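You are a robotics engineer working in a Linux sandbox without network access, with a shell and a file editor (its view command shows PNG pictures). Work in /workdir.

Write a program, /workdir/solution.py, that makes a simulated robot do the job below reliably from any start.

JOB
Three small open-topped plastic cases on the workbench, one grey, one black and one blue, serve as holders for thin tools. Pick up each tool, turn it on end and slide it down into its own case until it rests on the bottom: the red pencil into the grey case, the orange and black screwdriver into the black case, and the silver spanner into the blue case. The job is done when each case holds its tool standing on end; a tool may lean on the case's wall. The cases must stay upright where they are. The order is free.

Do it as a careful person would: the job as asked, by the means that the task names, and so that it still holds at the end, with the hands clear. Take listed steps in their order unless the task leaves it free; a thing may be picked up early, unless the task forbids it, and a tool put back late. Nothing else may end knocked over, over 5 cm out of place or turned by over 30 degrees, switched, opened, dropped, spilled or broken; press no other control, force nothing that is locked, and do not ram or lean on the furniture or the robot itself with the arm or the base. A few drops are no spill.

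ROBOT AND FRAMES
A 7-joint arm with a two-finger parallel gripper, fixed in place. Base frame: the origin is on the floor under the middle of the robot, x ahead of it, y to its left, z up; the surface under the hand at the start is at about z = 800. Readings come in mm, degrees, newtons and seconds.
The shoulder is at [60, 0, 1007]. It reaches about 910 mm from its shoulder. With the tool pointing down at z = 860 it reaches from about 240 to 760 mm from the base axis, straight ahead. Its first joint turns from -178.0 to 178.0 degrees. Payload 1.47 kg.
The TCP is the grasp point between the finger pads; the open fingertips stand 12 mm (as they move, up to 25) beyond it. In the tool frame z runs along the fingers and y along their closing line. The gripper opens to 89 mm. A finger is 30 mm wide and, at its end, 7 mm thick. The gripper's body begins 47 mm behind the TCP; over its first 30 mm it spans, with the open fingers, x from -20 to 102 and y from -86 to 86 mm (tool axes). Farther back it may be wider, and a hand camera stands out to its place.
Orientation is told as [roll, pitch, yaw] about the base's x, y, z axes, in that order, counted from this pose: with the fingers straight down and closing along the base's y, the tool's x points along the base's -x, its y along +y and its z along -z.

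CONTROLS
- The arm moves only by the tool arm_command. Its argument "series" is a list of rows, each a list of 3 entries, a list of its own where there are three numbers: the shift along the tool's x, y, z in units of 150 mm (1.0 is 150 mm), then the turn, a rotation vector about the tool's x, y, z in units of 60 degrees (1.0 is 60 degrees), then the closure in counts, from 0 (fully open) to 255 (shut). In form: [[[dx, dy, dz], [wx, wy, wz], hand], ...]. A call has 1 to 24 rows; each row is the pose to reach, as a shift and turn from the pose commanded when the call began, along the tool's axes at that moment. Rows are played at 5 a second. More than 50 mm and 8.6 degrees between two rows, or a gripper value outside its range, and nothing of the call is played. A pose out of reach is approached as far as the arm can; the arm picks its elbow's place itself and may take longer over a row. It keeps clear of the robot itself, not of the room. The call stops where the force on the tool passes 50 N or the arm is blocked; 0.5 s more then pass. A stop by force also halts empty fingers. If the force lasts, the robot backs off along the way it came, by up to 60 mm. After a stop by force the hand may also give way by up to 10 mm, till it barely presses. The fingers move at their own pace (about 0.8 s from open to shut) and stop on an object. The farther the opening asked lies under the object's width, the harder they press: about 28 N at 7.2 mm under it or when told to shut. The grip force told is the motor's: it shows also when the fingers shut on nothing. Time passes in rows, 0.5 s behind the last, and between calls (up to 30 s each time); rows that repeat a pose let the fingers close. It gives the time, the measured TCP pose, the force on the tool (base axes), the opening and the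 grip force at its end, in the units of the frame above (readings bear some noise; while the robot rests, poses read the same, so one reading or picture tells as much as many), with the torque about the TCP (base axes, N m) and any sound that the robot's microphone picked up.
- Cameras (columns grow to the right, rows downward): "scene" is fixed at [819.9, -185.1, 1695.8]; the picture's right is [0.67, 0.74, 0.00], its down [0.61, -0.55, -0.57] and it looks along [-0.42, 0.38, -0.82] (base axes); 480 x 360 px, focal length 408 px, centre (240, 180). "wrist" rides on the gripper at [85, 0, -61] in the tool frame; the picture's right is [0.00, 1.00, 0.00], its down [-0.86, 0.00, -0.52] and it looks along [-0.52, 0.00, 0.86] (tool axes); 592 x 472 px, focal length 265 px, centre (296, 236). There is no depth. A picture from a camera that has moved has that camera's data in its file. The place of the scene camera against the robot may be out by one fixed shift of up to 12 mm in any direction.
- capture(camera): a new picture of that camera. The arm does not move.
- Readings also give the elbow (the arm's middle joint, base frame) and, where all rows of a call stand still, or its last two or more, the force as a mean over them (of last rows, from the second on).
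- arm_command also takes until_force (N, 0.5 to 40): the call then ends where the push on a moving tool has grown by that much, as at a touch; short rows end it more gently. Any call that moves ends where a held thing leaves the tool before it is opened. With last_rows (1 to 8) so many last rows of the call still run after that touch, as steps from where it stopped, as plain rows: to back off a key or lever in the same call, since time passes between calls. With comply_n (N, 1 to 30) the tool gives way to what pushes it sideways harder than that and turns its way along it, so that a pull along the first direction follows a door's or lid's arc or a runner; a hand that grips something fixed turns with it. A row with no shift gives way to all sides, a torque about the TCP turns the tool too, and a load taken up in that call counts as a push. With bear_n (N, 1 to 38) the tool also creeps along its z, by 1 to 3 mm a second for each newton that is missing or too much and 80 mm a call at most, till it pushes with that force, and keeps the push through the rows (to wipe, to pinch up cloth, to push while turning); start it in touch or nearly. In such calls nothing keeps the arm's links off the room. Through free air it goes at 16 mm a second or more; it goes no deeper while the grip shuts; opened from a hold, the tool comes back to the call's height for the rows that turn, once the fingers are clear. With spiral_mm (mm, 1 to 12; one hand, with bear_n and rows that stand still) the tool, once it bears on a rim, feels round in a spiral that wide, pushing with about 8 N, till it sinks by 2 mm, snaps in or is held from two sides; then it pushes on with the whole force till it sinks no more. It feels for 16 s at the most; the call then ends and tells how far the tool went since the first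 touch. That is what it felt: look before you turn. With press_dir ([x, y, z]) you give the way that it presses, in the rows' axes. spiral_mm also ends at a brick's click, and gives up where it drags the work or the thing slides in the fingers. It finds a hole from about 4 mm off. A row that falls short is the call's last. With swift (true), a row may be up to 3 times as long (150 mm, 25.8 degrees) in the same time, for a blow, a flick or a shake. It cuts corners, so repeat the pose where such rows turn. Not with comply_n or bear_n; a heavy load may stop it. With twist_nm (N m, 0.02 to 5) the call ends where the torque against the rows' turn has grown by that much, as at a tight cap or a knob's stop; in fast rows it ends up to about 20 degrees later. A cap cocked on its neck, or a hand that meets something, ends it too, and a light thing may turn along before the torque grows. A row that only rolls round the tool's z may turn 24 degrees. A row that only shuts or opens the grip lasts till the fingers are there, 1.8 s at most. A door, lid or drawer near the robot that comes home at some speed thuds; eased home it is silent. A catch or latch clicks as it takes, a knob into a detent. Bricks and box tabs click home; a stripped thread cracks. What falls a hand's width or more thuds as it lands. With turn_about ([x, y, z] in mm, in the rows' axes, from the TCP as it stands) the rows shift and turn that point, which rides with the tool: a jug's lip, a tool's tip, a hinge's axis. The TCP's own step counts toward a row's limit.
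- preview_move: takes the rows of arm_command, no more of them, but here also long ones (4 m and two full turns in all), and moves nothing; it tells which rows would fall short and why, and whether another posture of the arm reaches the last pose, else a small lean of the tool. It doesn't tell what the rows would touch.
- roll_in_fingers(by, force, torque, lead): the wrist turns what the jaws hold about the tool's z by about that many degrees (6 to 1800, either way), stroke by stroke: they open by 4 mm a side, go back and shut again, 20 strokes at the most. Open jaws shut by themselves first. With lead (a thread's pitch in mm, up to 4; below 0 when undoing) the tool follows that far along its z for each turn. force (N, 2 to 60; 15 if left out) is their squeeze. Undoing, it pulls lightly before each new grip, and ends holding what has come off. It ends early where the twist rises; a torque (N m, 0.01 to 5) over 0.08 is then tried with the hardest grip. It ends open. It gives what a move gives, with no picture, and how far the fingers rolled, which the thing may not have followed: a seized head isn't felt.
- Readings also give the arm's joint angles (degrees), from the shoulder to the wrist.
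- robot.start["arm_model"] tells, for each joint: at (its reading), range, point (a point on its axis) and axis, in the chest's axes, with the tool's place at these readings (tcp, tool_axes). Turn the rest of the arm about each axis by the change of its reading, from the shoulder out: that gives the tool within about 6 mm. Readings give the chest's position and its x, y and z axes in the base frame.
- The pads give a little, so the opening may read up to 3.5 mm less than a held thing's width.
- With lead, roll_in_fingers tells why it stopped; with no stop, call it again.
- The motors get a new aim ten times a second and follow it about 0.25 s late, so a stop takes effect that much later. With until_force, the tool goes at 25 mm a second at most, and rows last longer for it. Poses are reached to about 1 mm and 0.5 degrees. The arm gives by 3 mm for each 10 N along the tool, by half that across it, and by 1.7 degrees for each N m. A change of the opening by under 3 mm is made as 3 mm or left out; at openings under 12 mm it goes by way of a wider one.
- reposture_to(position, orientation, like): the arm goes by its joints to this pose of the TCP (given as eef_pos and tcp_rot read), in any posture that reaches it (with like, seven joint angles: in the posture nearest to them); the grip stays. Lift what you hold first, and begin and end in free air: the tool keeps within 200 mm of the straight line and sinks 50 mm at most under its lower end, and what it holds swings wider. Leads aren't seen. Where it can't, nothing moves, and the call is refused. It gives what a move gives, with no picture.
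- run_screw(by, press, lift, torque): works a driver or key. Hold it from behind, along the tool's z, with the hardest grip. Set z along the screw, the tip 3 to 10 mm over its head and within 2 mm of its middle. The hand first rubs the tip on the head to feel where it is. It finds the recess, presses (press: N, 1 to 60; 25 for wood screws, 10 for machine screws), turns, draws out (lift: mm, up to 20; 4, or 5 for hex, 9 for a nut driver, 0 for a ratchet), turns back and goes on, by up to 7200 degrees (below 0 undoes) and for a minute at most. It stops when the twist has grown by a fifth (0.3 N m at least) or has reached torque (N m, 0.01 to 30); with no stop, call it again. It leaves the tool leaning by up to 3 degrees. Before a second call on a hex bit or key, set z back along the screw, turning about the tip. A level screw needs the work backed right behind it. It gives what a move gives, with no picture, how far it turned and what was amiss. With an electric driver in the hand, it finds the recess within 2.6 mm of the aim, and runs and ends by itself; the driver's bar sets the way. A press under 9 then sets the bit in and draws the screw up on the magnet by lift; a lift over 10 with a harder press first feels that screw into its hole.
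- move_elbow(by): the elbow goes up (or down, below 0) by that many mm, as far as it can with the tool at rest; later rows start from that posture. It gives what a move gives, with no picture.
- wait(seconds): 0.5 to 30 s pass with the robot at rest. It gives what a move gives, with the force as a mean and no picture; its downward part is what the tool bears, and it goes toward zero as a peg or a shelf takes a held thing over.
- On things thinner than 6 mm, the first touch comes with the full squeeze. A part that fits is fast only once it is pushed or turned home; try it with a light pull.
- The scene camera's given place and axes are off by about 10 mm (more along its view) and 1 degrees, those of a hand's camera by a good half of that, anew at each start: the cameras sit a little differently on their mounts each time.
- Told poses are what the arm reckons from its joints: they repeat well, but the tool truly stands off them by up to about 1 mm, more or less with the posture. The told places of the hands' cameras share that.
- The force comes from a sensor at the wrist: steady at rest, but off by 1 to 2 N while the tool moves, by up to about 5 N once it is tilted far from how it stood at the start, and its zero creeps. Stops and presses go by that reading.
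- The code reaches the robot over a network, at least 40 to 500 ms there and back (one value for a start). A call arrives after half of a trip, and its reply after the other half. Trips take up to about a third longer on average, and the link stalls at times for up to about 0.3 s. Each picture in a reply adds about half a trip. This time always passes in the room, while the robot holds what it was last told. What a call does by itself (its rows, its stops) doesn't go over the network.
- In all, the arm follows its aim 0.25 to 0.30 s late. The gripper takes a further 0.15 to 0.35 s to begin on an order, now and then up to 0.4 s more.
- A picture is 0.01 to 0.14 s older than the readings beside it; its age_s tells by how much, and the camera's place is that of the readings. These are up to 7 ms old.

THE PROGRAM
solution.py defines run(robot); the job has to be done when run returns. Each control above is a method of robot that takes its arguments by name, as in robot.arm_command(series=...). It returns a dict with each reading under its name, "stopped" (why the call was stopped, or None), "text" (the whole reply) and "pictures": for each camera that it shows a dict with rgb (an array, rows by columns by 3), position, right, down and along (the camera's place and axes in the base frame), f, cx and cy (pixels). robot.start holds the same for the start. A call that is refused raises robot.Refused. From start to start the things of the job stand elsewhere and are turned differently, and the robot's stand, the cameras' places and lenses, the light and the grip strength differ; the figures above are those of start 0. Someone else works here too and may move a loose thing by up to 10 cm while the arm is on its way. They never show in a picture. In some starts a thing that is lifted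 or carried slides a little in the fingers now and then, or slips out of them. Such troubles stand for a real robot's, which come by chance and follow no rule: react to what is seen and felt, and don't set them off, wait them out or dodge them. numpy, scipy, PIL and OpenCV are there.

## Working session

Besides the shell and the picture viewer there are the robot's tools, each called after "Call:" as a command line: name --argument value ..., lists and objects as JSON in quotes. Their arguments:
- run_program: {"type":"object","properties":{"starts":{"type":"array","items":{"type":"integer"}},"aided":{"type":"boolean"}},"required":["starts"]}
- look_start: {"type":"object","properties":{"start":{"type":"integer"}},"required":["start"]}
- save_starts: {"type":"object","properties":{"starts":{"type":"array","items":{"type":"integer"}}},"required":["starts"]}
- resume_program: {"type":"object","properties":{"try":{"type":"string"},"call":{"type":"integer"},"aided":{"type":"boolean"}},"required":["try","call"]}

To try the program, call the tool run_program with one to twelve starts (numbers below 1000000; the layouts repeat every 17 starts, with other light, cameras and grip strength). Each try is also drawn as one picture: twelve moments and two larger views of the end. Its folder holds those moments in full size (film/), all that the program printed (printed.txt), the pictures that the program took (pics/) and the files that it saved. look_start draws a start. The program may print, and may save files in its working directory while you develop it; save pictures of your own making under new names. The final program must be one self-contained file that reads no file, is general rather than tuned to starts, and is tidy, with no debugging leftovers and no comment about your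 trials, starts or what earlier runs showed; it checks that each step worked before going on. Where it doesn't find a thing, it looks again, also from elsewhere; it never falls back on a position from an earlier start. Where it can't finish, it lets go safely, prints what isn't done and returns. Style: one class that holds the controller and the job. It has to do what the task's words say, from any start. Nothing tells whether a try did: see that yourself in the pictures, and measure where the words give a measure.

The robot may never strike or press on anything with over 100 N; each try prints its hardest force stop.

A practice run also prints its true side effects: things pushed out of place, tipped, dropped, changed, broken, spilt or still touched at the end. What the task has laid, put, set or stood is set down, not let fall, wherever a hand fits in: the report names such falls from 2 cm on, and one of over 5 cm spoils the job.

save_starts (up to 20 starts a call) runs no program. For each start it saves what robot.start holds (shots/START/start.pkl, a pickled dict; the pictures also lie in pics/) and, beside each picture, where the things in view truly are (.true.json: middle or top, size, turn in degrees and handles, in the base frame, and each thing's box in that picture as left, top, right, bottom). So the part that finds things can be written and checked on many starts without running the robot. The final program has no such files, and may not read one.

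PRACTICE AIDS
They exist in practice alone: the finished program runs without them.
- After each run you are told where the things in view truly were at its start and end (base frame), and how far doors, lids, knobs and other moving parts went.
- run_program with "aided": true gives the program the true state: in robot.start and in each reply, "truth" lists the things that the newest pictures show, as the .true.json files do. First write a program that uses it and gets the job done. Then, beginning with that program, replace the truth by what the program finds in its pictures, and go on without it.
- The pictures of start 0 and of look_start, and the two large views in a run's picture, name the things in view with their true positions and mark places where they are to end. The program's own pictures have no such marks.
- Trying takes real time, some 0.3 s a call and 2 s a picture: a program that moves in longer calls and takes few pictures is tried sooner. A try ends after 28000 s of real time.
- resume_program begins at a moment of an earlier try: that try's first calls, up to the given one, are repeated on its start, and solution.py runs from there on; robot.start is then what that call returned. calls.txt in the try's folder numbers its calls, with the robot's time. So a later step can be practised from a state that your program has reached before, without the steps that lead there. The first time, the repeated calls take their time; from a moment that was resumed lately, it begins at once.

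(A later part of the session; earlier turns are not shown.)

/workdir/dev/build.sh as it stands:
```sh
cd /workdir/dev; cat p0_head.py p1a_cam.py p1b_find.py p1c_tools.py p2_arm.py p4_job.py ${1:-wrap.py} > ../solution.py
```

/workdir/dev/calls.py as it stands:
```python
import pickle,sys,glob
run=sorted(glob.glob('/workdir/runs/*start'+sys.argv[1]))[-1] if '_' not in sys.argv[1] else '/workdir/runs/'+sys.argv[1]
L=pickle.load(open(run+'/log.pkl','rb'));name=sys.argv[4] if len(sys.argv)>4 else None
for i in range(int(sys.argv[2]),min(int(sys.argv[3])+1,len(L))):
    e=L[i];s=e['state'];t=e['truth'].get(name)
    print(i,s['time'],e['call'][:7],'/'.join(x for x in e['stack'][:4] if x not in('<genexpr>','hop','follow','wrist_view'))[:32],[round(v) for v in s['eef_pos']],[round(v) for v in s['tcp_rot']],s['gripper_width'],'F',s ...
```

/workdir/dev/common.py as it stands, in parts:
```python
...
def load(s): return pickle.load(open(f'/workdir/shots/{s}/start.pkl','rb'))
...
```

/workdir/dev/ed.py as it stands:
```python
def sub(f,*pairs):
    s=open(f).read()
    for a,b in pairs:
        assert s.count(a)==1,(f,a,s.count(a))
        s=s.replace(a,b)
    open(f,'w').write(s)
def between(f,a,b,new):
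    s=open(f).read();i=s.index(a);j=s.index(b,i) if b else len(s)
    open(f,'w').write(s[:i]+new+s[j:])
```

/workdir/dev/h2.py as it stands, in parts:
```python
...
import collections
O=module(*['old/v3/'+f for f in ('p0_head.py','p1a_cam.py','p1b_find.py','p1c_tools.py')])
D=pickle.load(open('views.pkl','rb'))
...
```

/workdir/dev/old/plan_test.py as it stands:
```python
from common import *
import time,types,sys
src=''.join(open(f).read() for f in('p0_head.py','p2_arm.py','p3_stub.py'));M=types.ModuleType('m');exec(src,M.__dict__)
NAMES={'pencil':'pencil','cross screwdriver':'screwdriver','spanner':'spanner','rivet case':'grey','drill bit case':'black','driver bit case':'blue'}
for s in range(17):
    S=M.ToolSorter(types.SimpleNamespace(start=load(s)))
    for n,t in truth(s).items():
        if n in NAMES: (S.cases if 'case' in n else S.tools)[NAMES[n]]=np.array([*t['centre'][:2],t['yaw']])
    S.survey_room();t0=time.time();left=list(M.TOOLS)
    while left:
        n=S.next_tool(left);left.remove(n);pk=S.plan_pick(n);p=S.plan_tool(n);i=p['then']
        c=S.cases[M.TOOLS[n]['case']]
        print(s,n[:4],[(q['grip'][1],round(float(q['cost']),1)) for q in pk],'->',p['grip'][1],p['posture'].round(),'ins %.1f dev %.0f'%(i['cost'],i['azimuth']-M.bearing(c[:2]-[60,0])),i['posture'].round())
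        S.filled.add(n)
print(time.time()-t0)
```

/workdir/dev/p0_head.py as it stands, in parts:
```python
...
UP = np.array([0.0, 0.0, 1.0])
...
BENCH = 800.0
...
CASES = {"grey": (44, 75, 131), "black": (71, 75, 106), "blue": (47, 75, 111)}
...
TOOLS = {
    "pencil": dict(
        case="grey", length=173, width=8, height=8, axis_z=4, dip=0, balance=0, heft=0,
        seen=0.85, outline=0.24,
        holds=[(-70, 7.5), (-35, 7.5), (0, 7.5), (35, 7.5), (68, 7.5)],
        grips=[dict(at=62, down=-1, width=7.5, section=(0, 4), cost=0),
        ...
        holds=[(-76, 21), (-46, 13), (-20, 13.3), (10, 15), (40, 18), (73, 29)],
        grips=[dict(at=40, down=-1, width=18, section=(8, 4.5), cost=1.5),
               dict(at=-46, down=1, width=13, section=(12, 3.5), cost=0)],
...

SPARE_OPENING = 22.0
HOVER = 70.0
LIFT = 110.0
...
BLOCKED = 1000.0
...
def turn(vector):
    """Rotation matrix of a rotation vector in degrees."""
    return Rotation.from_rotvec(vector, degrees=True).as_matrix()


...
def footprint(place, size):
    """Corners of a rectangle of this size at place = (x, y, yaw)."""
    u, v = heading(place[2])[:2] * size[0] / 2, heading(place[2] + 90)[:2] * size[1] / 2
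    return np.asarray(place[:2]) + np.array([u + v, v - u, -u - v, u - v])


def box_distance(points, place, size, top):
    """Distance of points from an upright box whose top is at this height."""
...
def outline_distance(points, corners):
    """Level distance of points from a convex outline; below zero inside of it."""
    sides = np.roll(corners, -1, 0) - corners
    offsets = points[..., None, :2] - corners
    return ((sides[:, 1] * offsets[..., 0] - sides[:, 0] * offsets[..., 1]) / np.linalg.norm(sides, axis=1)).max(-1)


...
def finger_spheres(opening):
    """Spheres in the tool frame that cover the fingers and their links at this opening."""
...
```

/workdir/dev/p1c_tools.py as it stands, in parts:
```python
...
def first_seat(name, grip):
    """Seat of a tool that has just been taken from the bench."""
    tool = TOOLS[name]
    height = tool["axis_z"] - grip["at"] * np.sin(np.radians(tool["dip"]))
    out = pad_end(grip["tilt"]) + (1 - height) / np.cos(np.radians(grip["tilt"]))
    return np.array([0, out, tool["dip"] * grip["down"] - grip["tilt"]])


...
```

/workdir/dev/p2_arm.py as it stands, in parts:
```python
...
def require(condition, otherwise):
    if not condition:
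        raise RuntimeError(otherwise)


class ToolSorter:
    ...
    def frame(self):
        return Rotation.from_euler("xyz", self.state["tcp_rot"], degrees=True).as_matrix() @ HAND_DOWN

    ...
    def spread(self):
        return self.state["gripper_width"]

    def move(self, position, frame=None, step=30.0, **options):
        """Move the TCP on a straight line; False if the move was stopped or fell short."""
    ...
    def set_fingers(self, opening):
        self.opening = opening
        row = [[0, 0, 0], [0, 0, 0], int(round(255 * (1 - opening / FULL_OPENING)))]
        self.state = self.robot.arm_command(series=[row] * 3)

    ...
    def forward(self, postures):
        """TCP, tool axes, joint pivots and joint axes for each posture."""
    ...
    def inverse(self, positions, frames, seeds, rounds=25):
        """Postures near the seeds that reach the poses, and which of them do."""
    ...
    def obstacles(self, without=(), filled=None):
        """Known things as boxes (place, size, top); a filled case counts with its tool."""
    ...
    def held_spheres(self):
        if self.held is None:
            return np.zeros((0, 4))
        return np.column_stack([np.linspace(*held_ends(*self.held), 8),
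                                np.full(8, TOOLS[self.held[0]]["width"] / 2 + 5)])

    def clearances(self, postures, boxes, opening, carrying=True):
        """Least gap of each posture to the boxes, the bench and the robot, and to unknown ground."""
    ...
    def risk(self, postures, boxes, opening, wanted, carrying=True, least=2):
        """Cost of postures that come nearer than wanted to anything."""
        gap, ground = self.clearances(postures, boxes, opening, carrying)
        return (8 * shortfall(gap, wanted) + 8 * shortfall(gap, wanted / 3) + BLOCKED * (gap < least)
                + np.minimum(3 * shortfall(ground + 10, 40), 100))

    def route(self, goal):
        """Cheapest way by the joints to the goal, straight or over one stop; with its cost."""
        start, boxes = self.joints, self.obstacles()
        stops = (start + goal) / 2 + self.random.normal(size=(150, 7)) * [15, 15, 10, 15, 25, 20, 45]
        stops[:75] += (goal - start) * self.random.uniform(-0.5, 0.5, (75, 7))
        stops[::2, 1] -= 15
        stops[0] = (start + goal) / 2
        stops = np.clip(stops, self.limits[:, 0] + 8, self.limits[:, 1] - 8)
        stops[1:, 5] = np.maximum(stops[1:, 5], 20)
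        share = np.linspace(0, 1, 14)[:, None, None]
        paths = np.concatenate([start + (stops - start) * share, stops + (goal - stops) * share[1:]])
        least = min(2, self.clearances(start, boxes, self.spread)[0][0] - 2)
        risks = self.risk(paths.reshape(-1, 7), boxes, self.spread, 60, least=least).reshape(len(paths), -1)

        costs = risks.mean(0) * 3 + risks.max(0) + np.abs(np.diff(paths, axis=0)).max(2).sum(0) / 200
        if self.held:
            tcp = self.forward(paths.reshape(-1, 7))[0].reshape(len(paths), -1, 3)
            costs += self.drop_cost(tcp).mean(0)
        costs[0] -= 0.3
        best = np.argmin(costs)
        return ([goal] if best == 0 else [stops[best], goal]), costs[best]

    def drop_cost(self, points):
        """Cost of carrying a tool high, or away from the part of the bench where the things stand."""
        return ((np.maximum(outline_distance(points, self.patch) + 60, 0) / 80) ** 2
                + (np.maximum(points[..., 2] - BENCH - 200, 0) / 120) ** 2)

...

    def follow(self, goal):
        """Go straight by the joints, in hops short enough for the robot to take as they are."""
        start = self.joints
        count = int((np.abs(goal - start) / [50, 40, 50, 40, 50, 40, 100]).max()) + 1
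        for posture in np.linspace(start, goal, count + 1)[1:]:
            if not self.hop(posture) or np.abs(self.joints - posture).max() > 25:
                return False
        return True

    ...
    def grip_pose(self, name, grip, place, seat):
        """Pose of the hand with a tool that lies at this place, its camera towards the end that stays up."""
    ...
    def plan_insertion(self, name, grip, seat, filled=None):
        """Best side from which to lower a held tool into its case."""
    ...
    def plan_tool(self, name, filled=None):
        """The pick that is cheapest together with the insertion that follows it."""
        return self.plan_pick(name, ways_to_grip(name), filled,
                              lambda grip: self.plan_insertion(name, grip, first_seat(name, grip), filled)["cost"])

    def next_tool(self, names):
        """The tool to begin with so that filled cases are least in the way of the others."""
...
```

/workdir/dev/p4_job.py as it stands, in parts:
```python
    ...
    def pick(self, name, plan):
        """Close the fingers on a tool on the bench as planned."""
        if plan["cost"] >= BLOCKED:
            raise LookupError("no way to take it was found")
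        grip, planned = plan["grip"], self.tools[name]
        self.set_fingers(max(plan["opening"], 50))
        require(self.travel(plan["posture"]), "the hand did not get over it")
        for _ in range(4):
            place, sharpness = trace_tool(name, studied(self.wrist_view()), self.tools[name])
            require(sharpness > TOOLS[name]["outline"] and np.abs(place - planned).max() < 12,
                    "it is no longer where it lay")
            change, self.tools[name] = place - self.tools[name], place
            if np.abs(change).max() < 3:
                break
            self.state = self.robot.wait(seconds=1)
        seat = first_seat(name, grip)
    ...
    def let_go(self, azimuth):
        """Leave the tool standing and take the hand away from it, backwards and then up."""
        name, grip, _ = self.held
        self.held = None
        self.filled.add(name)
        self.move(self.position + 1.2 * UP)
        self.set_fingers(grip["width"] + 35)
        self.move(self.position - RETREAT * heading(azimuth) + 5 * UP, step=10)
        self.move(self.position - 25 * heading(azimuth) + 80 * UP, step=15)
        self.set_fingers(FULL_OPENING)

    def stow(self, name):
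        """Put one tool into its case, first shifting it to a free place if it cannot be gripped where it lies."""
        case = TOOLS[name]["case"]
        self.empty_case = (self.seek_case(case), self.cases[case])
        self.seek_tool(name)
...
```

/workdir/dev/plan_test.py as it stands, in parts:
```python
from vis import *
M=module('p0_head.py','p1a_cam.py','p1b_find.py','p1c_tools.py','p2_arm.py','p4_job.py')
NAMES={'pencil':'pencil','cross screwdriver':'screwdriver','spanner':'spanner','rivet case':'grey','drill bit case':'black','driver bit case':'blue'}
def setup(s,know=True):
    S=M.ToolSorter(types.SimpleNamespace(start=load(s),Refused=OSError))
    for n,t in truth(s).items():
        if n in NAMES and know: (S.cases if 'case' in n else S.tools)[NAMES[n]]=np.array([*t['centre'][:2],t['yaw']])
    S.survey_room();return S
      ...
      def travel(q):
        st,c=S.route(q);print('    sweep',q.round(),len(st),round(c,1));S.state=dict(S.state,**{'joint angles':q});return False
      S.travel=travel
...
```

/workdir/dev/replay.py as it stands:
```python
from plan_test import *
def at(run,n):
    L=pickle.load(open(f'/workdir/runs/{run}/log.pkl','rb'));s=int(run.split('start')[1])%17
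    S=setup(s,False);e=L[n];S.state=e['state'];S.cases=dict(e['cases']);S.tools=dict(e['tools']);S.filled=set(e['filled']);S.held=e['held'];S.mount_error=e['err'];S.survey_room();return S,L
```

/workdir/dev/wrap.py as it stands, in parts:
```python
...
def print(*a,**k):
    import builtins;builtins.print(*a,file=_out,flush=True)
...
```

```bash
cd /workdir/dev; python calls.py 159 93 108 blue; python calls.py 155 94 108 blue; cat > i3.py <<'E'
from replay import *
np.set_printoptions(precision=1,suppress=True,linewidth=200)
for run,a,b in(('015_start159',97,104),('015_start155',96,103)):
  S,L=at(run,a);print(S.cases['blue'],S.held)
  for n in range(a,b):
    S.state=L[n]['state'];c=S.cases['blue']
    sp=M.finger_spheres(S.spread);P=S.position+sp[:,:3]@S.frame.T
    loc=(P-[*c[:2],0])@M.turn(c[2]*M.UP)
    print(n,S.state['wrist_force'],S.spread,'low tip spheres',loc[[0,1,6,7]].round().tolist(),(M.box_distance(P,c,M.CASES['blue'],911)-sp[:,3]).min())
E
python i3.py
```

```text
93 190.2 capture see_seat/line_up/stow [396, 482, 1077] [-179, 90, 87] 16.4 F -2.3  ([398, 504, 855], -161.0, 0)
94 194.4 arm_com move/line_up/stow/attempt [396, 481, 1072] [-1, 83, -95] 15.2 F -2.2  
95 194.4 capture see_seat/line_up/stow [396, 481, 1072] [-1, 83, -95] 15.2 F -2.2  ([398, 504, 855], -161.0, 0)
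96 194.4 capture scene_view/case_has_moved/line_u [396, 481, 1072] [-1, 83, -95] 15.2 F -2.2  ([398, 504, 855], -161.0, 0)
97 202.5 arm_com move/lower/insert/stow [396, 480, 998] [0, 84, -94] 15.2 F -2.1  
98 206.6 arm_com move/lower/insert/stow [395, 507, 948] [-12, 78, -106] 15.2 F -2.0  
99 210.6 arm_com move/lower/insert/stow [395, 508, 925] [-12, 78, -106] 15.2 F -1.0 in row 15: the force on the tool chan 
100 211.8 arm_com move/let_go/stow/attempt [395, 507, 925] [-14, 78, -107] 15.2 F -2.0  
101 214.1 arm_com set_fingers/let_go/stow/attempt [395, 508, 927] [-14, 78, -108] 54.2 F 1.0  
102 216.8 arm_com move/let_go/stow/attempt [390, 437, 931] [-14, 78, -107] 52.3 F -1.2  
103 219.1 arm_com move/let_go/stow/attempt [388, 412, 1011] [-14, 78, -107] 52.3 F -1.4  
104 221.1 arm_com set_fingers/let_go/stow/attempt [388, 412, 1011] [-14, 78, -107] 88.5 F -1.3  
105 223.9 repostu travel [123, 364, 1462] [75, 44, 20] 88.5 F -0.3  
106 226.3 repostu travel [282, 444, 1275] [30, 43, -30] 88.5 F -0.5  
107 227.9 repostu travel [412, 441, 1082] [8, 19, -56] 88.5 F -0.4  
108 227.9 capture stands_in_case/stow/attempt [412, 441, 1082] [8, 19, -56] 88.5 F -0.4  ([400, 458, 855], -162.0, 0)
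94 174.2 capture see_seat/line_up/stow [369, 506, 1070] [-1, 87, -68] 16.1 F -0.9  ([363, 530, 855], 133.0, 0)
95 174.2 capture scene_view/case_has_moved/line_u [369, 506, 1070] [-1, 87, -68] 16.1 F -0.9  ([363, 530, 855], 133.0, 0)
96 180.8 arm_com move/lower/insert/stow [369, 507, 1001] [-1, 87, -68] 16.1 F -0.8  
97 184.5 arm_com move/lower/insert/stow [377, 530, 951] [-17, 80, -84] 16.1 F -1.0  
98 188.1 arm_com move/lower/insert/stow [378, 530, 926] [-17, 80, -84] 16.1 F 0.1 in row 15: the force on the tool chan 
99 189.2 arm_com move/let_go/stow/attempt [378, 530, 928] [-17, 80, -84] 16.1 F -0.8  
100 191.1 arm_com set_fingers/let_go/stow/attempt [378, 530, 928] [-17, 80, -84] 53.3 F -0.1  
101 193.5 arm_com move/let_go/stow/attempt [405, 466, 932] [-17, 80, -84] 53.3 F -0.6  
102 195.6 arm_com move/let_go/stow/attempt [415, 442, 1013] [-17, 80, -84] 53.3 F -0.3  
103 197.5 arm_com set_fingers/let_go/stow/attempt [415, 442, 1013] [-17, 80, -84] 88.7 F -0.2  
104 200.1 repostu travel [437, 325, 1163] [-31, 33, -130] 88.7 F -0.6  
105 202.6 repostu travel [418, 123, 1385] [-37, 32, 151] 88.7 F 0.0  
106 204.1 repostu travel [424, 332, 1246] [-22, 21, 162] 88.7 F -0.2  
107 205.6 repostu travel [295, 508, 1080] [-8, 19, 173] 88.7 F -0.1  
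108 205.6 capture stands_in_case/stow/attempt [295, 508, 1080] [-8, 19, 173] 88.7 F -0.1  ([380, 530, 855], 123.0, 0)
[397.5 502.   18.1] ('spanner', {'at': 40, 'down': -1, 'width': 18, 'section': (8, 4.5), 'cost': 1.5, 'tilt': 0, 'skew': 0}, array([11.9, 21.7,  5.8]))
97 [3.7, -0.8, -2.1] 15.2 low tip spheres [[-13.0, 0.0, 988.0], [9.0, -9.0, 988.0], [-12.0, 2.0, 1005.0], [9.0, -7.0, 1005.0]] 68.15588050827279
98 [3.7, -0.6, -2.0] 15.2 low tip spheres [[-7.0, 25.0, 936.0], [15.0, 16.0, 935.0], [-4.0, 28.0, 954.0], [17.0, 19.0, 953.0]] 17.140137586125434
99 [3.8, -0.4, -1.0] 15.2 low tip spheres [[-6.0, 25.0, 913.0], [15.0, 17.0, 912.0], [-4.0, 29.0, 930.0], [17.0, 20.0, 929.0]] -6.289840446873427
100 [3.3, -0.6, -2.0] 15.2 low tip spheres [[-6.0, 24.0, 913.0], [15.0, 16.0, 912.0], [-4.0, 28.0, 931.0], [17.0, 19.0, 930.0]] -5.7315462893325275
101 [3.3, 0.1, 1.0] 54.2 low tip spheres [[-25.0, 30.0, 917.0], [32.0, 7.0, 914.0], [-23.0, 33.0, 935.0], [35.0, 10.0, 931.0]] -1.8456598179022787
102 [3.4, -0.4, -1.2] 52.3 low tip spheres [[-51.0, -36.0, 921.0], [5.0, -58.0, 918.0], [-49.0, -32.0, 938.0], [7.0, -55.0, 935.0]] 14.682383018812828
103 [3.3, -0.4, -1.4] 52.3 low tip spheres [[-60.0, -59.0, 1001.0], [-4.0, -81.0, 997.0], [-58.0, -56.0, 1018.0], [-2.0, -78.0, 1015.0]] 90.02054164763899
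[361.1 527.  -48.1] ('spanner', {'at': 40, 'down': -1, 'width': 18, 'section': (8, 4.5), 'cost': 1.5, 'tilt': 0, 'skew': 0}, array([ 8.1, 21.9,  3.4]))
96 [-0.2, 0.2, -0.8] 16.1 low tip spheres [[-0.0, -13.0, 991.0], [8.0, 10.0, 991.0], [-1.0, -13.0, 1009.0], [7.0, 10.0, 1009.0]] 70.08878350420514
97 [-0.2, 0.1, -1.0] 16.1 low tip spheres [[-11.0, 7.0, 939.0], [-3.0, 30.0, 938.0], [-13.0, 9.0, 957.0], [-5.0, 32.0, 956.0]] 20.207905313342508
98 [-0.3, 0.2, 0.1] 16.1 low tip spheres [[-11.0, 8.0, 915.0], [-3.0, 31.0, 914.0], [-13.0, 10.0, 933.0], [-6.0, 33.0, 932.0]] -4.063254936340172
99 [-0.1, 0.1, -0.8] 16.1 low tip spheres [[-11.0, 8.0, 916.0], [-3.0, 31.0, 915.0], [-14.0, 10.0, 934.0], [-6.0, 33.0, 933.0]] -2.794073696088958
100 [-0.2, 0.3, -0.1] 53.3 low tip spheres [[-14.0, -10.0, 918.0], [6.0, 47.0, 915.0], [-17.0, -9.0, 936.0], [3.0, 49.0, 933.0]] 0.06033576328138679
101 [-0.1, 0.2, -0.6] 53.3 low tip spheres [[52.0, -33.0, 923.0], [72.0, 24.0, 919.0], [49.0, -31.0, 940.0], [70.0, 26.0, 937.0]] 23.675509101105916
102 [-0.5, 0.2, -0.3] 53.3 low tip spheres [[76.0, -42.0, 1003.0], [96.0, 16.0, 1000.0], [74.0, -40.0, 1021.0], [94.0, 18.0, 1017.0]] 98.98288322601488
```

```bash
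cd /workdir/dev; cat ed.py; cat > i4.py <<'E'
from ed import *
between('p2_arm.py','    def route(self, goal):','    def follow(self, goal):','''    def drop_cost(self, postures):
        """Cost of carrying a tool high, over the other things, or away from the patch where they stand."""
        tcp, frame = self.forward(postures)[:2]
        points = tcp[:, None] + self.held_spheres()[:, :3] @ frame.transpose(0, 2, 1)
        height = np.maximum(points[..., 2].mean(1) - BENCH, 100)
        scatter = 30 + 0.25 * height + 0.5 * np.ptp(points[..., 2], axis=1)
        gaps = np.array([box_distance(points * [1, 1, 0], *box).min(1) for box in self.obstacles(filled=())])
        return (height / 100 * np.exp(-(np.maximum(gaps, 0) / scatter) ** 2).sum(0) + (height / 220) ** 2
                + (np.maximum(outline_distance(points.mean(1), self.patch) + scatter - 40, 0) / 70) ** 2)

    def way_costs(self, stops, goal, samples):
        """Cost of going by the joints to the goal over each list of stops."""
        boxes, ends = self.obstacles(), np.array([self.joints, goal])
        ways = np.concatenate([np.tile(ends[0], (len(stops), 1, 1)), stops, np.tile(ends[1], (len(stops), 1, 1))], 1)
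        legs = np.diff(ways, axis=1)
        paths = ways[:, :-1, None] + legs[:, :, None] * np.linspace(0, 1, samples)[:, None]
        least = min(12, self.clearances(ends, boxes, self.spread)[0].min() - 2)
        risks = self.risk(paths.reshape(-1, 7), boxes, self.spread, 60, least=least).reshape(paths.shape[:3])
        drops = self.drop_cost(paths.reshape(-1, 7)).reshape(risks.shape) if self.held else 0
        rates = 0.3 + np.minimum(risks, 20) + drops
        return (rates.mean(2) * (np.abs(legs) / HOP).max(2)).sum(1) + risks.max((1, 2)) + 0.4 * stops.shape[1]

    def route(self, goal):
        """Cheapest way by the joints to the goal, straight or over stops; with its cost."""
        best = ([], self.way_costs(np.zeros((1, 0, 7)), goal, 80)[0])
        for count in (1, 2) if self.held or best[1] >= BLOCKED else (1,):
            stops = np.linspace(self.joints, goal, count + 2)[None, 1:-1]
            scatter = np.array([12, 12, 10, 12, 20, 15, 35]) + np.abs(goal - self.joints) / (2 + count)
            for _ in range(2 + 2 * count):
                tried = stops[self.random.integers(len(stops), size=70)]
                tried = tried + scatter * self.random.normal(size=tried.shape)
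                tried = np.clip(tried, self.limits[:, 0] + 8, self.limits[:, 1] - 8)
                tried[..., 5] = np.maximum(tried[..., 5], 20)
                stops = np.concatenate([stops, tried])
                stops, scatter = stops[np.argsort(self.way_costs(stops, goal, 9))[:6]], scatter * 0.65
            best = min(best, *zip(stops, self.way_costs(stops, goal, 40)), key=lambda way: way[1])
        return [*best[0], goal], best[1]

    def travel(self, goal):
        """Take the arm to a posture through free air; False if it did not get there."""
        for _ in range(3):
            stops, cost = self.route(goal)
            if cost < BLOCKED and all(self.follow(stop) for stop in stops):
                return True
        return False

    def approach(self, goal):
        """Go to a posture among the things, the last part gently from above if there is little room."""
        position, frame = (a[0] for a in self.forward(goal)[:2])
        above, reached = self.inverse(position + np.arange(0, 121, 20)[:, None] * UP, frame, [goal] * 7, 10)
        index = np.argmax(reached * np.minimum(self.clearances(above, self.obstacles(), self.spread)[0], 30))
        return self.travel(above[index]) and (index == 0 or self.move(position, frame, step=5, until_force=5))

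''')
sub('p2_arm.py',("count = int((np.abs(goal - start) / [50, 40, 50, 40, 50, 40, 100]).max()) + 1","count = int((np.abs(goal - start) / HOP).max()) + 1"),
("            costs += self.drop_cost(tcp)\n","            costs += self.drop_cost(postures)\n"))
sub('p0_head.py',("SPARE_OPENING = 22.0\n","HOP = np.array([50, 40, 50, 40, 50, 40, 100])\nSPARE_OPENING = 22.0\n"),
("dict(at=40, down=-1, width=18, section=(8, 4.5), cost=1.5)","dict(at=43, down=-1, width=18.5, section=(8, 4.5), cost=6)"))
sub('p4_job.py',('''        self.set_fingers(max(plan["opening"], 50))
        require(self.travel(plan["posture"]), "the hand did not get over it")
''','''        wide = max(plan["opening"], 50)
        roomy = self.clearances(plan["posture"], self.obstacles(), wide)[0][0] > 10
        self.set_fingers(wide if roomy else plan["opening"])
        require(self.approach(plan["posture"]), "the hand did not get over it")
'''),
('''        self.move(self.position + 1.2 * UP)
        self.set_fingers(grip["width"] + 35)
''','''        self.move(self.position + 1.2 * UP)
        lowest = min((self.position + sphere[:3] @ self.frame.T)[2] - sphere[3]
                     for sphere in finger_spheres(grip["width"] + 35)[:8])
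        lack = BENCH + CASES[TOOLS[name]["case"]][2] + 2 - lowest
        if lack > 0:
            # Fingers that are level with the rim would take the case along.
            self.set_fingers(self.spread + 9)
            self.move(self.position + (lack + 2) * UP, step=4)
        self.set_fingers(grip["width"] + 35)
'''))
E
cp -r . /tmp/devbak_v5 2>/dev/null; mkdir -p old/v5; cp p*.py old/v5/; python i4.py
cat > i5.py <<'E'
# let-go clearances in past runs
from replay import *
import glob
for d in sorted(glob.glob('/workdir/runs/015*')):
    L=pickle.load(open(d+'/log.pkl','rb'));S=setup(0,False);out=[]
    for i,e in enumerate(L):
        if 'let_go' in e['stack'] and 'let_go' not in L[i-1]['stack']:
            name,grip,seat=L[i-1]['held'];S.state=e['state'];cn=M.TOOLS[name]['case']
            sp=M.finger_spheres(grip['width']+35);P=S.position+sp[:,:3]@S.frame.T;z=P[:,2]-sp[:,3]-800-M.CASES[cn][2]
            g=M.box_distance(P,e['cases'][cn],M.CASES[cn],800+M.CASES[cn][2])-sp[:,3]
            out.append('%s%d low8 %.0f all %.0f gap %.0f'%(name[:4],grip['at'],z[:8].min(),z.min(),g.min()))
    print(d[-3:],' | '.join(out))
E
export OMP_NUM_THREADS=1 OPENBLAS_NUM_THREADS=1; python i5.py
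```

```text
def sub(f,*pairs):
    s=open(f).read()
    for a,b in pairs:
        assert s.count(a)==1,(f,a,s.count(a))
        s=s.replace(a,b)
    open(f,'w').write(s)
def between(f,a,b,new):
    s=open(f).read();i=s.index(a);j=s.index(b,i) if b else len(s)
    open(f,'w').write(s[:i]+new+s[j:])
149 scre30 low8 12 all 12 gap 12 | span-46 low8 8 all 8 gap 9 | penc62 low8 1 all 1 gap 5
150 span-46 low8 7 all 7 gap 7 | penc-62 low8 -2 all -2 gap -1 | scre30 low8 16 all 16 gap 16
151 scre30 low8 8 all 8 gap 10 | span40 low8 5 all 5 gap 9 | penc-62 low8 4 all 4 gap 4
152 scre30 low8 13 all 13 gap 13 | span-46 low8 3 all 3 gap 5 | penc-62 low8 6 all 6 gap 6
153 scre30 low8 20 all 20 gap 20 | span40 low8 7 all 7 gap 8
154 scre30 low8 15 all 15 gap 17 | span40 low8 2 all 2 gap 3 | penc62 low8 1 all 1 gap 4
155 scre30 low8 18 all 18 gap 18 | span40 low8 -3 all -3 gap -0 | penc-62 low8 6 all 6 gap 7
156 scre30 low8 18 all 18 gap 18 | span-46 low8 6 all 6 gap 9 | penc62 low8 4 all 4 gap 7
157 scre30 low8 14 all 14 gap 14 | span40 low8 8 all 8 gap 8 | penc-62 low8 3 all 3 gap 7
158 scre30 low8 32 all 32 gap 32 | span-46 low8 8 all 8 gap 8 | penc62 low8 1 all 1 gap 5
159 scre30 low8 10 all 10 gap 10 | span40 low8 -6 all -6 gap -4
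160 scre30 low8 10 all 10 gap 11 | span40 low8 3 all 3 gap 4 | penc62 low8 4 all 4 gap 5
```

```bash
cd /workdir/dev; cat > i6.py <<'E'
from ed import *
sub('p4_job.py',('''        lowest = min((self.position + sphere[:3] @ self.frame.T)[2] - sphere[3]
                     for sphere in finger_spheres(grip["width"] + 35)[:8])
        lack = BENCH + CASES[TOOLS[name]["case"]][2] + 2 - lowest
''','''        fingers = finger_spheres(grip["width"] + 35)
        lowest = self.position[2] + (fingers[:, :3] @ self.frame[2] - fingers[:, 3]).min()
        lack = BENCH + CASES[TOOLS[name]["case"]][2] + 2 - lowest
'''))
E
python i6.py; cat > i7.py <<'E'
from plan_test import *
import sys
np.set_printoptions(precision=0,suppress=True,linewidth=220)
def put(S,q,w):
    p,f=(a[0] for a in S.forward(q)[:2])
    S.state=dict(S.state,**{'joint angles':q,'eef_pos':p,'gripper_width':w,'tcp_rot':M.Rotation.from_matrix(f@M.HAND_DOWN).as_euler('xyz',degrees=True)})
for s in map(int,sys.argv[1:]):
    S=setup(s);left=list(M.TOOLS)
    while left:
        n=S.next_tool(left);left.remove(n);p=S.plan_tool(n);g=p['grip'];seat=M.first_seat(n,g)
        pos,fr=S.grip_pose(n,g,S.tools[n],seat);q=S.inverse(pos+M.LIFT*M.UP,fr,p['posture'],10)[0][0]
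        S.held=(n,g,seat);del S.tools[n];put(S,q,g['width'])
        i=S.plan_insertion(*S.held);t0=time.time();st,c=S.route(i['posture']);dt=time.time()-t0
        W=np.array([q,*st]);l=np.r_[0,np.cumsum((np.abs(np.diff(W,axis=0))/M.HOP).max(1))]
        P=np.column_stack([np.interp(np.linspace(0,l[-1],9),l,W[:,j]) for j in range(7)])
        tcp,F=S.forward(P)[:2];pts=tcp[:,None]+S.held_spheres()[:,:3]@F.transpose(0,2,1)
        near=np.min([M.box_distance(pts*[1,1,0],*b).min(1) for b in S.obstacles([M.TOOLS[n]['case']],filled=())],0)
        print(s,n[:4],g['at'],'st',len(st),'len %.1f cost %.0f/%.0f %.1fs'%(l[-1],c,S.way_costs(np.zeros((1,0,7)),i['posture'],40)[0],dt),'h',pts[...,2].mean(1)-800,'inc',np.degrees(np.arcsin(np.minimum(np.ptp(pts[...,2],axis=1)/M.TOOLS[n]['length'],1))),'near',near)
        S.held=None;S.filled.add(n)
E
export OMP_NUM_THREADS=1 OPENBLAS_NUM_THREADS=1; (python i7.py 0 1 2 3 > /tmp/a.txt & python i7.py 4 5 6 14 > /tmp/b.txt; wait); cat /tmp/a.txt /tmp/b.txt
```

```text
0 scre 30 st 2 len 1.7 cost 11/1061 1.0s h [124. 121. 127. 143. 170. 210. 243. 242. 248.] inc [ 2.  8. 20. 31. 39. 41. 45. 67. 90.] near [181. 197. 198. 186. 159. 124.  93. 146. 157.]
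0 span -46 st 2 len 2.1 cost 14/1078 1.0s h [114. 109. 119. 146. 192. 220. 232. 239. 238.] inc [ 0. 12. 24. 36. 49. 61. 73. 83. 90.] near [ 69.  93.  99.  83.  51.  -1.  94. 115. 102.]
0 penc 62 st 2 len 2.4 cost 19/1141 1.0s h [114. 119. 138. 177. 236. 260. 276. 276. 257.] inc [ 0. 15. 29. 39. 41. 48. 59. 73. 90.] near [ 82.  61.  99. 158. 199.  63.  64. 100. 234.]
1 scre 30 st 2 len 2.5 cost 16/28 1.0s h [123. 127. 137. 154. 177. 205. 233. 247. 248.] inc [ 2.  4.  6. 25. 48. 68. 73. 81. 90.] near [108.  85. 100. 121. 145. 149. 135. 149. 132.]
1 span -46 st 2 len 2.9 cost 13/1021 1.0s h [114. 121. 133. 142. 149. 158. 190. 224. 238.] inc [ 0. 11. 17.  9. 12. 39. 62. 80. 90.] near [125. 179. 163. 162. 168. 183. 149. 128. 157.]
1 penc 62 st 2 len 2.5 cost 8/1129 1.0s h [114. 105.  99. 107. 137. 177. 205. 230. 257.] inc [ 0.  9. 22. 27. 15. 13. 38. 64. 90.] near [ 87. 110. 134. 194. 240. 253. 237. 236. 252.]
2 scre 30 st 2 len 2.9 cost 18/32 0.8s h [124. 132. 141. 147. 152. 210. 247. 258. 248.] inc [ 2. 10. 17. 17.  6. 11. 36. 63. 90.] near [ 43.  59. 103. 131. 103.   5.  -3.  56. 134.]
2 span -46 st 3 len 2.3 cost 10/1021 0.8s h [114. 109. 103.  91.  84. 121. 177. 253. 238.] inc [ 0.  8. 10.  6.  3. 14. 36. 65. 90.] near [174. 171. 175. 142.  90.  67.  51.  75. 118.]
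2 penc -62 st 2 len 2.6 cost 20/1103 0.7s h [114. 135. 177. 214. 229. 245. 259. 264. 257.] inc [ 0.  9.  7. 11. 31. 50. 66. 80. 90.] near [ 76. 101. 120. 127.  98.  93. 103. 146. 212.]
3 scre 30 st 3 len 2.9 cost 17/21 0.7s h [124. 118. 116. 111. 100. 153. 223. 253. 248.] inc [ 2. 15. 21. 16.  1. 25. 51. 72. 90.] near [ 97.  87.  51.  14.  10.   6.  -3.  53. 116.]
3 span -46 st 3 len 2.3 cost 9/1049 0.8s h [114.  95.  94. 103. 123. 157. 205. 237. 238.] inc [ 0.  4.  4. 15. 25. 33. 38. 56. 90.] near [195. 106.  94. 125. 156. 174. 177. 144. 154.]
3 penc 62 st 3 len 3.1 cost 17/1091 0.7s h [114. 161. 225. 249. 253. 248. 247. 256. 257.] inc [ 0.  8. 23. 28.  7. 25. 58. 78. 90.] near [ 77. 116. 142.  85.  -3.  28. 151. 206. 199.]
4 scre 30 st 3 len 2.8 cost 20/1090 0.7s h [123. 104.  84. 103. 133. 169. 209. 245. 248.] inc [ 2.  1. 11. 24. 37. 51. 63. 76. 90.] near [ 39.  79.  24.  28.  50.  67.  66.  45. 109.]
4 span 43 st 3 len 2.3 cost 12/1093 0.8s h [114. 134. 162. 172. 184. 200. 217. 230. 238.] inc [ 0. 12. 25. 36. 47. 58. 69. 79. 90.] near [ 49. 112. 203. 213. 194. 168. 112.  92. 180.]
4 penc -62 st 2 len 3.3 cost 10/15 0.9s h [114. 132. 158. 174. 173. 161. 155. 213. 257.] inc [ 0. 13. 26. 23.  3. 24. 52. 72. 90.] near [125. 154. 197. 210. 190. 180. 171.  92.  95.]
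5 scre 30 st 2 len 2.4 cost 15/1029 1.1s h [123. 147. 180. 208. 226. 239. 247. 250. 248.] inc [ 2.  0.  3.  1. 13. 30. 49. 69. 90.] near [148. 157. 151. 151. 103.  32.  54. 110. 160.]
5 span -46 st 2 len 3.1 cost 19/55 0.9s h [114. 109. 102.  74. 108. 140. 169. 201. 238.] inc [ 0. 15. 23. 15.  4. 15. 39. 64. 90.] near [ 28.  66. 116. 196. 161. 116.  90. 111. 197.]
5 penc 62 st 2 len 2.1 cost 7/12 0.7s h [114. 101.  98. 104. 120. 146. 179. 221. 257.] inc [ 0.  6. 12. 18. 25. 31. 46. 70. 90.] near [122. 145. 163. 179. 188. 190. 205. 146. 213.]
6 scre 30 st 2 len 2.8 cost 17/1055 0.7s h [123. 109. 113. 136. 176. 209. 230. 243. 248.] inc [ 2. 14. 31. 46. 55. 63. 74. 83. 90.] near [ 55. 126. 130. 135.  87.  36.  17.  82. 145.]
6 span 43 st 2 len 2.3 cost 9/1041 0.7s h [114.  99.  97. 108. 133. 171. 219. 236. 238.] inc [ 0. 10. 21. 33. 45. 58. 68. 77. 90.] near [221. 224. 222. 218. 213. 208. 199. 183. 186.]
6 penc -62 st 3 len 2.8 cost 23/1116 0.7s h [114. 172. 184. 202. 231. 268. 306. 336. 257.] inc [ 0.  5. 18. 33. 48. 62. 72. 77. 90.] near [ 97. 115. 102.  64.  22.  48.  16.  37. 213.]
14 span -46 st 2 len 2.5 cost 13/1056 0.7s h [114.  99. 102. 122. 157. 188. 205. 224. 238.] inc [ 0.  8. 12. 10.  4. 11. 41. 68. 90.] near [ 76. 106. 108. 116. 129. 117.  93.  58.  83.]
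14 penc -62 st 2 len 1.6 cost 12/1083 0.8s h [114. 148. 187. 232. 252. 242. 240. 247. 257.] inc [ 0.  8. 17. 27. 38. 50. 63. 76. 90.] near [ 45.  28.  11.   1. -16. -24.  87.  73.  83.]
14 scre 30 st 2 len 2.1 cost 12/1061 0.7s h [123. 116. 121. 138. 170. 213. 267. 264. 248.] inc [ 2. 11. 23. 36. 46. 51. 51. 72. 90.] near [349. 311. 273. 238. 206. 186. 184. 212. 247.]
```

```bash
cd /workdir/dev; cat > i8.py <<'E'
from plan_test import *
import sys,cv2
from i7 import put
E
sed -i 's/^for s in map(int,sys.argv\[1:\]):/for s in map(int,sys.argv[1:] if __name__=="__main__" else []):/' i7.py
cat >> i8.py <<'E'
tiles=[]
def px(p): return (int(330-(p[1]-200)*0.42-130),int(330-(p[0]-100)*0.42))
for s in map(int,sys.argv[2:]):
    S=setup(s);left=list(M.TOOLS);im=np.full((400,420,3),255,np.uint8)
    col=dict(pencil=(0,0,255),screwdriver=(0,130,255),spanner=(200,100,0))
    for n,t in M.TOOLS.items():
        cv2.fillConvexPoly(im,np.array([px(p) for p in M.footprint(S.cases[t['case']],M.CASES[t['case']])]),col[n])
        cv2.fillConvexPoly(im,np.array([px(p) for p in M.footprint(S.tools[n],(t['length'],t['width']*.6))]),(0,0,0))
    cv2.polylines(im,[np.array([px(p) for p in S.patch])],True,(180,180,180));cv2.circle(im,px(S.shoulder),20,0);order=''
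    while left:
        n=S.next_tool(left);left.remove(n);p=S.plan_tool(n);g=p['grip'];seat=M.first_seat(n,g);order+=n[:3]+' '
        pos,fr=S.grip_pose(n,g,S.tools[n],seat);q=S.inverse(pos+M.LIFT*M.UP,fr,p['posture'],10)[0][0]
        S.held=(n,g,seat);del S.tools[n];put(S,q,g['width'])
        i=S.plan_insertion(*S.held);st,c=S.route(i['posture'])
        W=np.array([q,*st]);l=np.r_[0,np.cumsum((np.abs(np.diff(W,axis=0))/M.HOP).max(1))]
        P=np.column_stack([np.interp(np.linspace(0,l[-1],12),l,W[:,j]) for j in range(7)])
        tcp,F=S.forward(P)[:2];pts=tcp[:,None]+S.held_spheres()[:,:3]@F.transpose(0,2,1)
        for a in pts: cv2.line(im,px(a[0]),px(a[-1]),col[n],1,cv2.LINE_AA);cv2.circle(im,px(a[0]),2,col[n],-1)
        S.held=None;S.filled.add(n)
    cv2.putText(im,'%d %s'%(s,order),(5,15),0,.5,0);tiles.append(im)
cv2.imwrite(sys.argv[1],np.hstack(tiles))
E
export OMP_NUM_THREADS=1 OPENBLAS_NUM_THREADS=1; (python i8.py /tmp/a.png 0 2 3 & python i8.py /tmp/b.png 5 6 14; wait); python -c "
import cv2,numpy as np
cv2.imwrite('/workdir/view/routes.png',np.vstack([cv2.imread('/tmp/a.png'),cv2.imread('/tmp/b.png')]))"
```

```text
(no output)
```

View /workdir/view/routes.png

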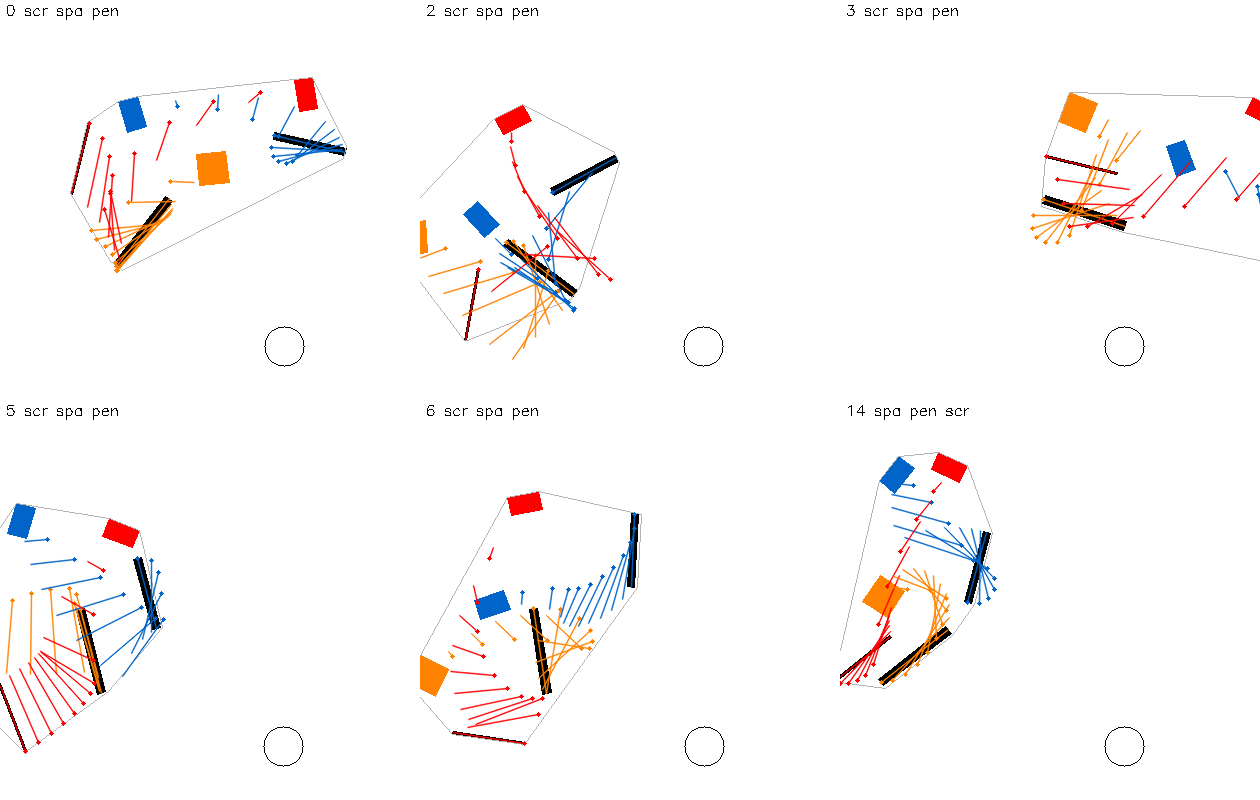

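```bash
cd /workdir; sh dev/build.sh; python -c "import ast;ast.parse(open('solution.py').read())"
```

```text
(no output)
```

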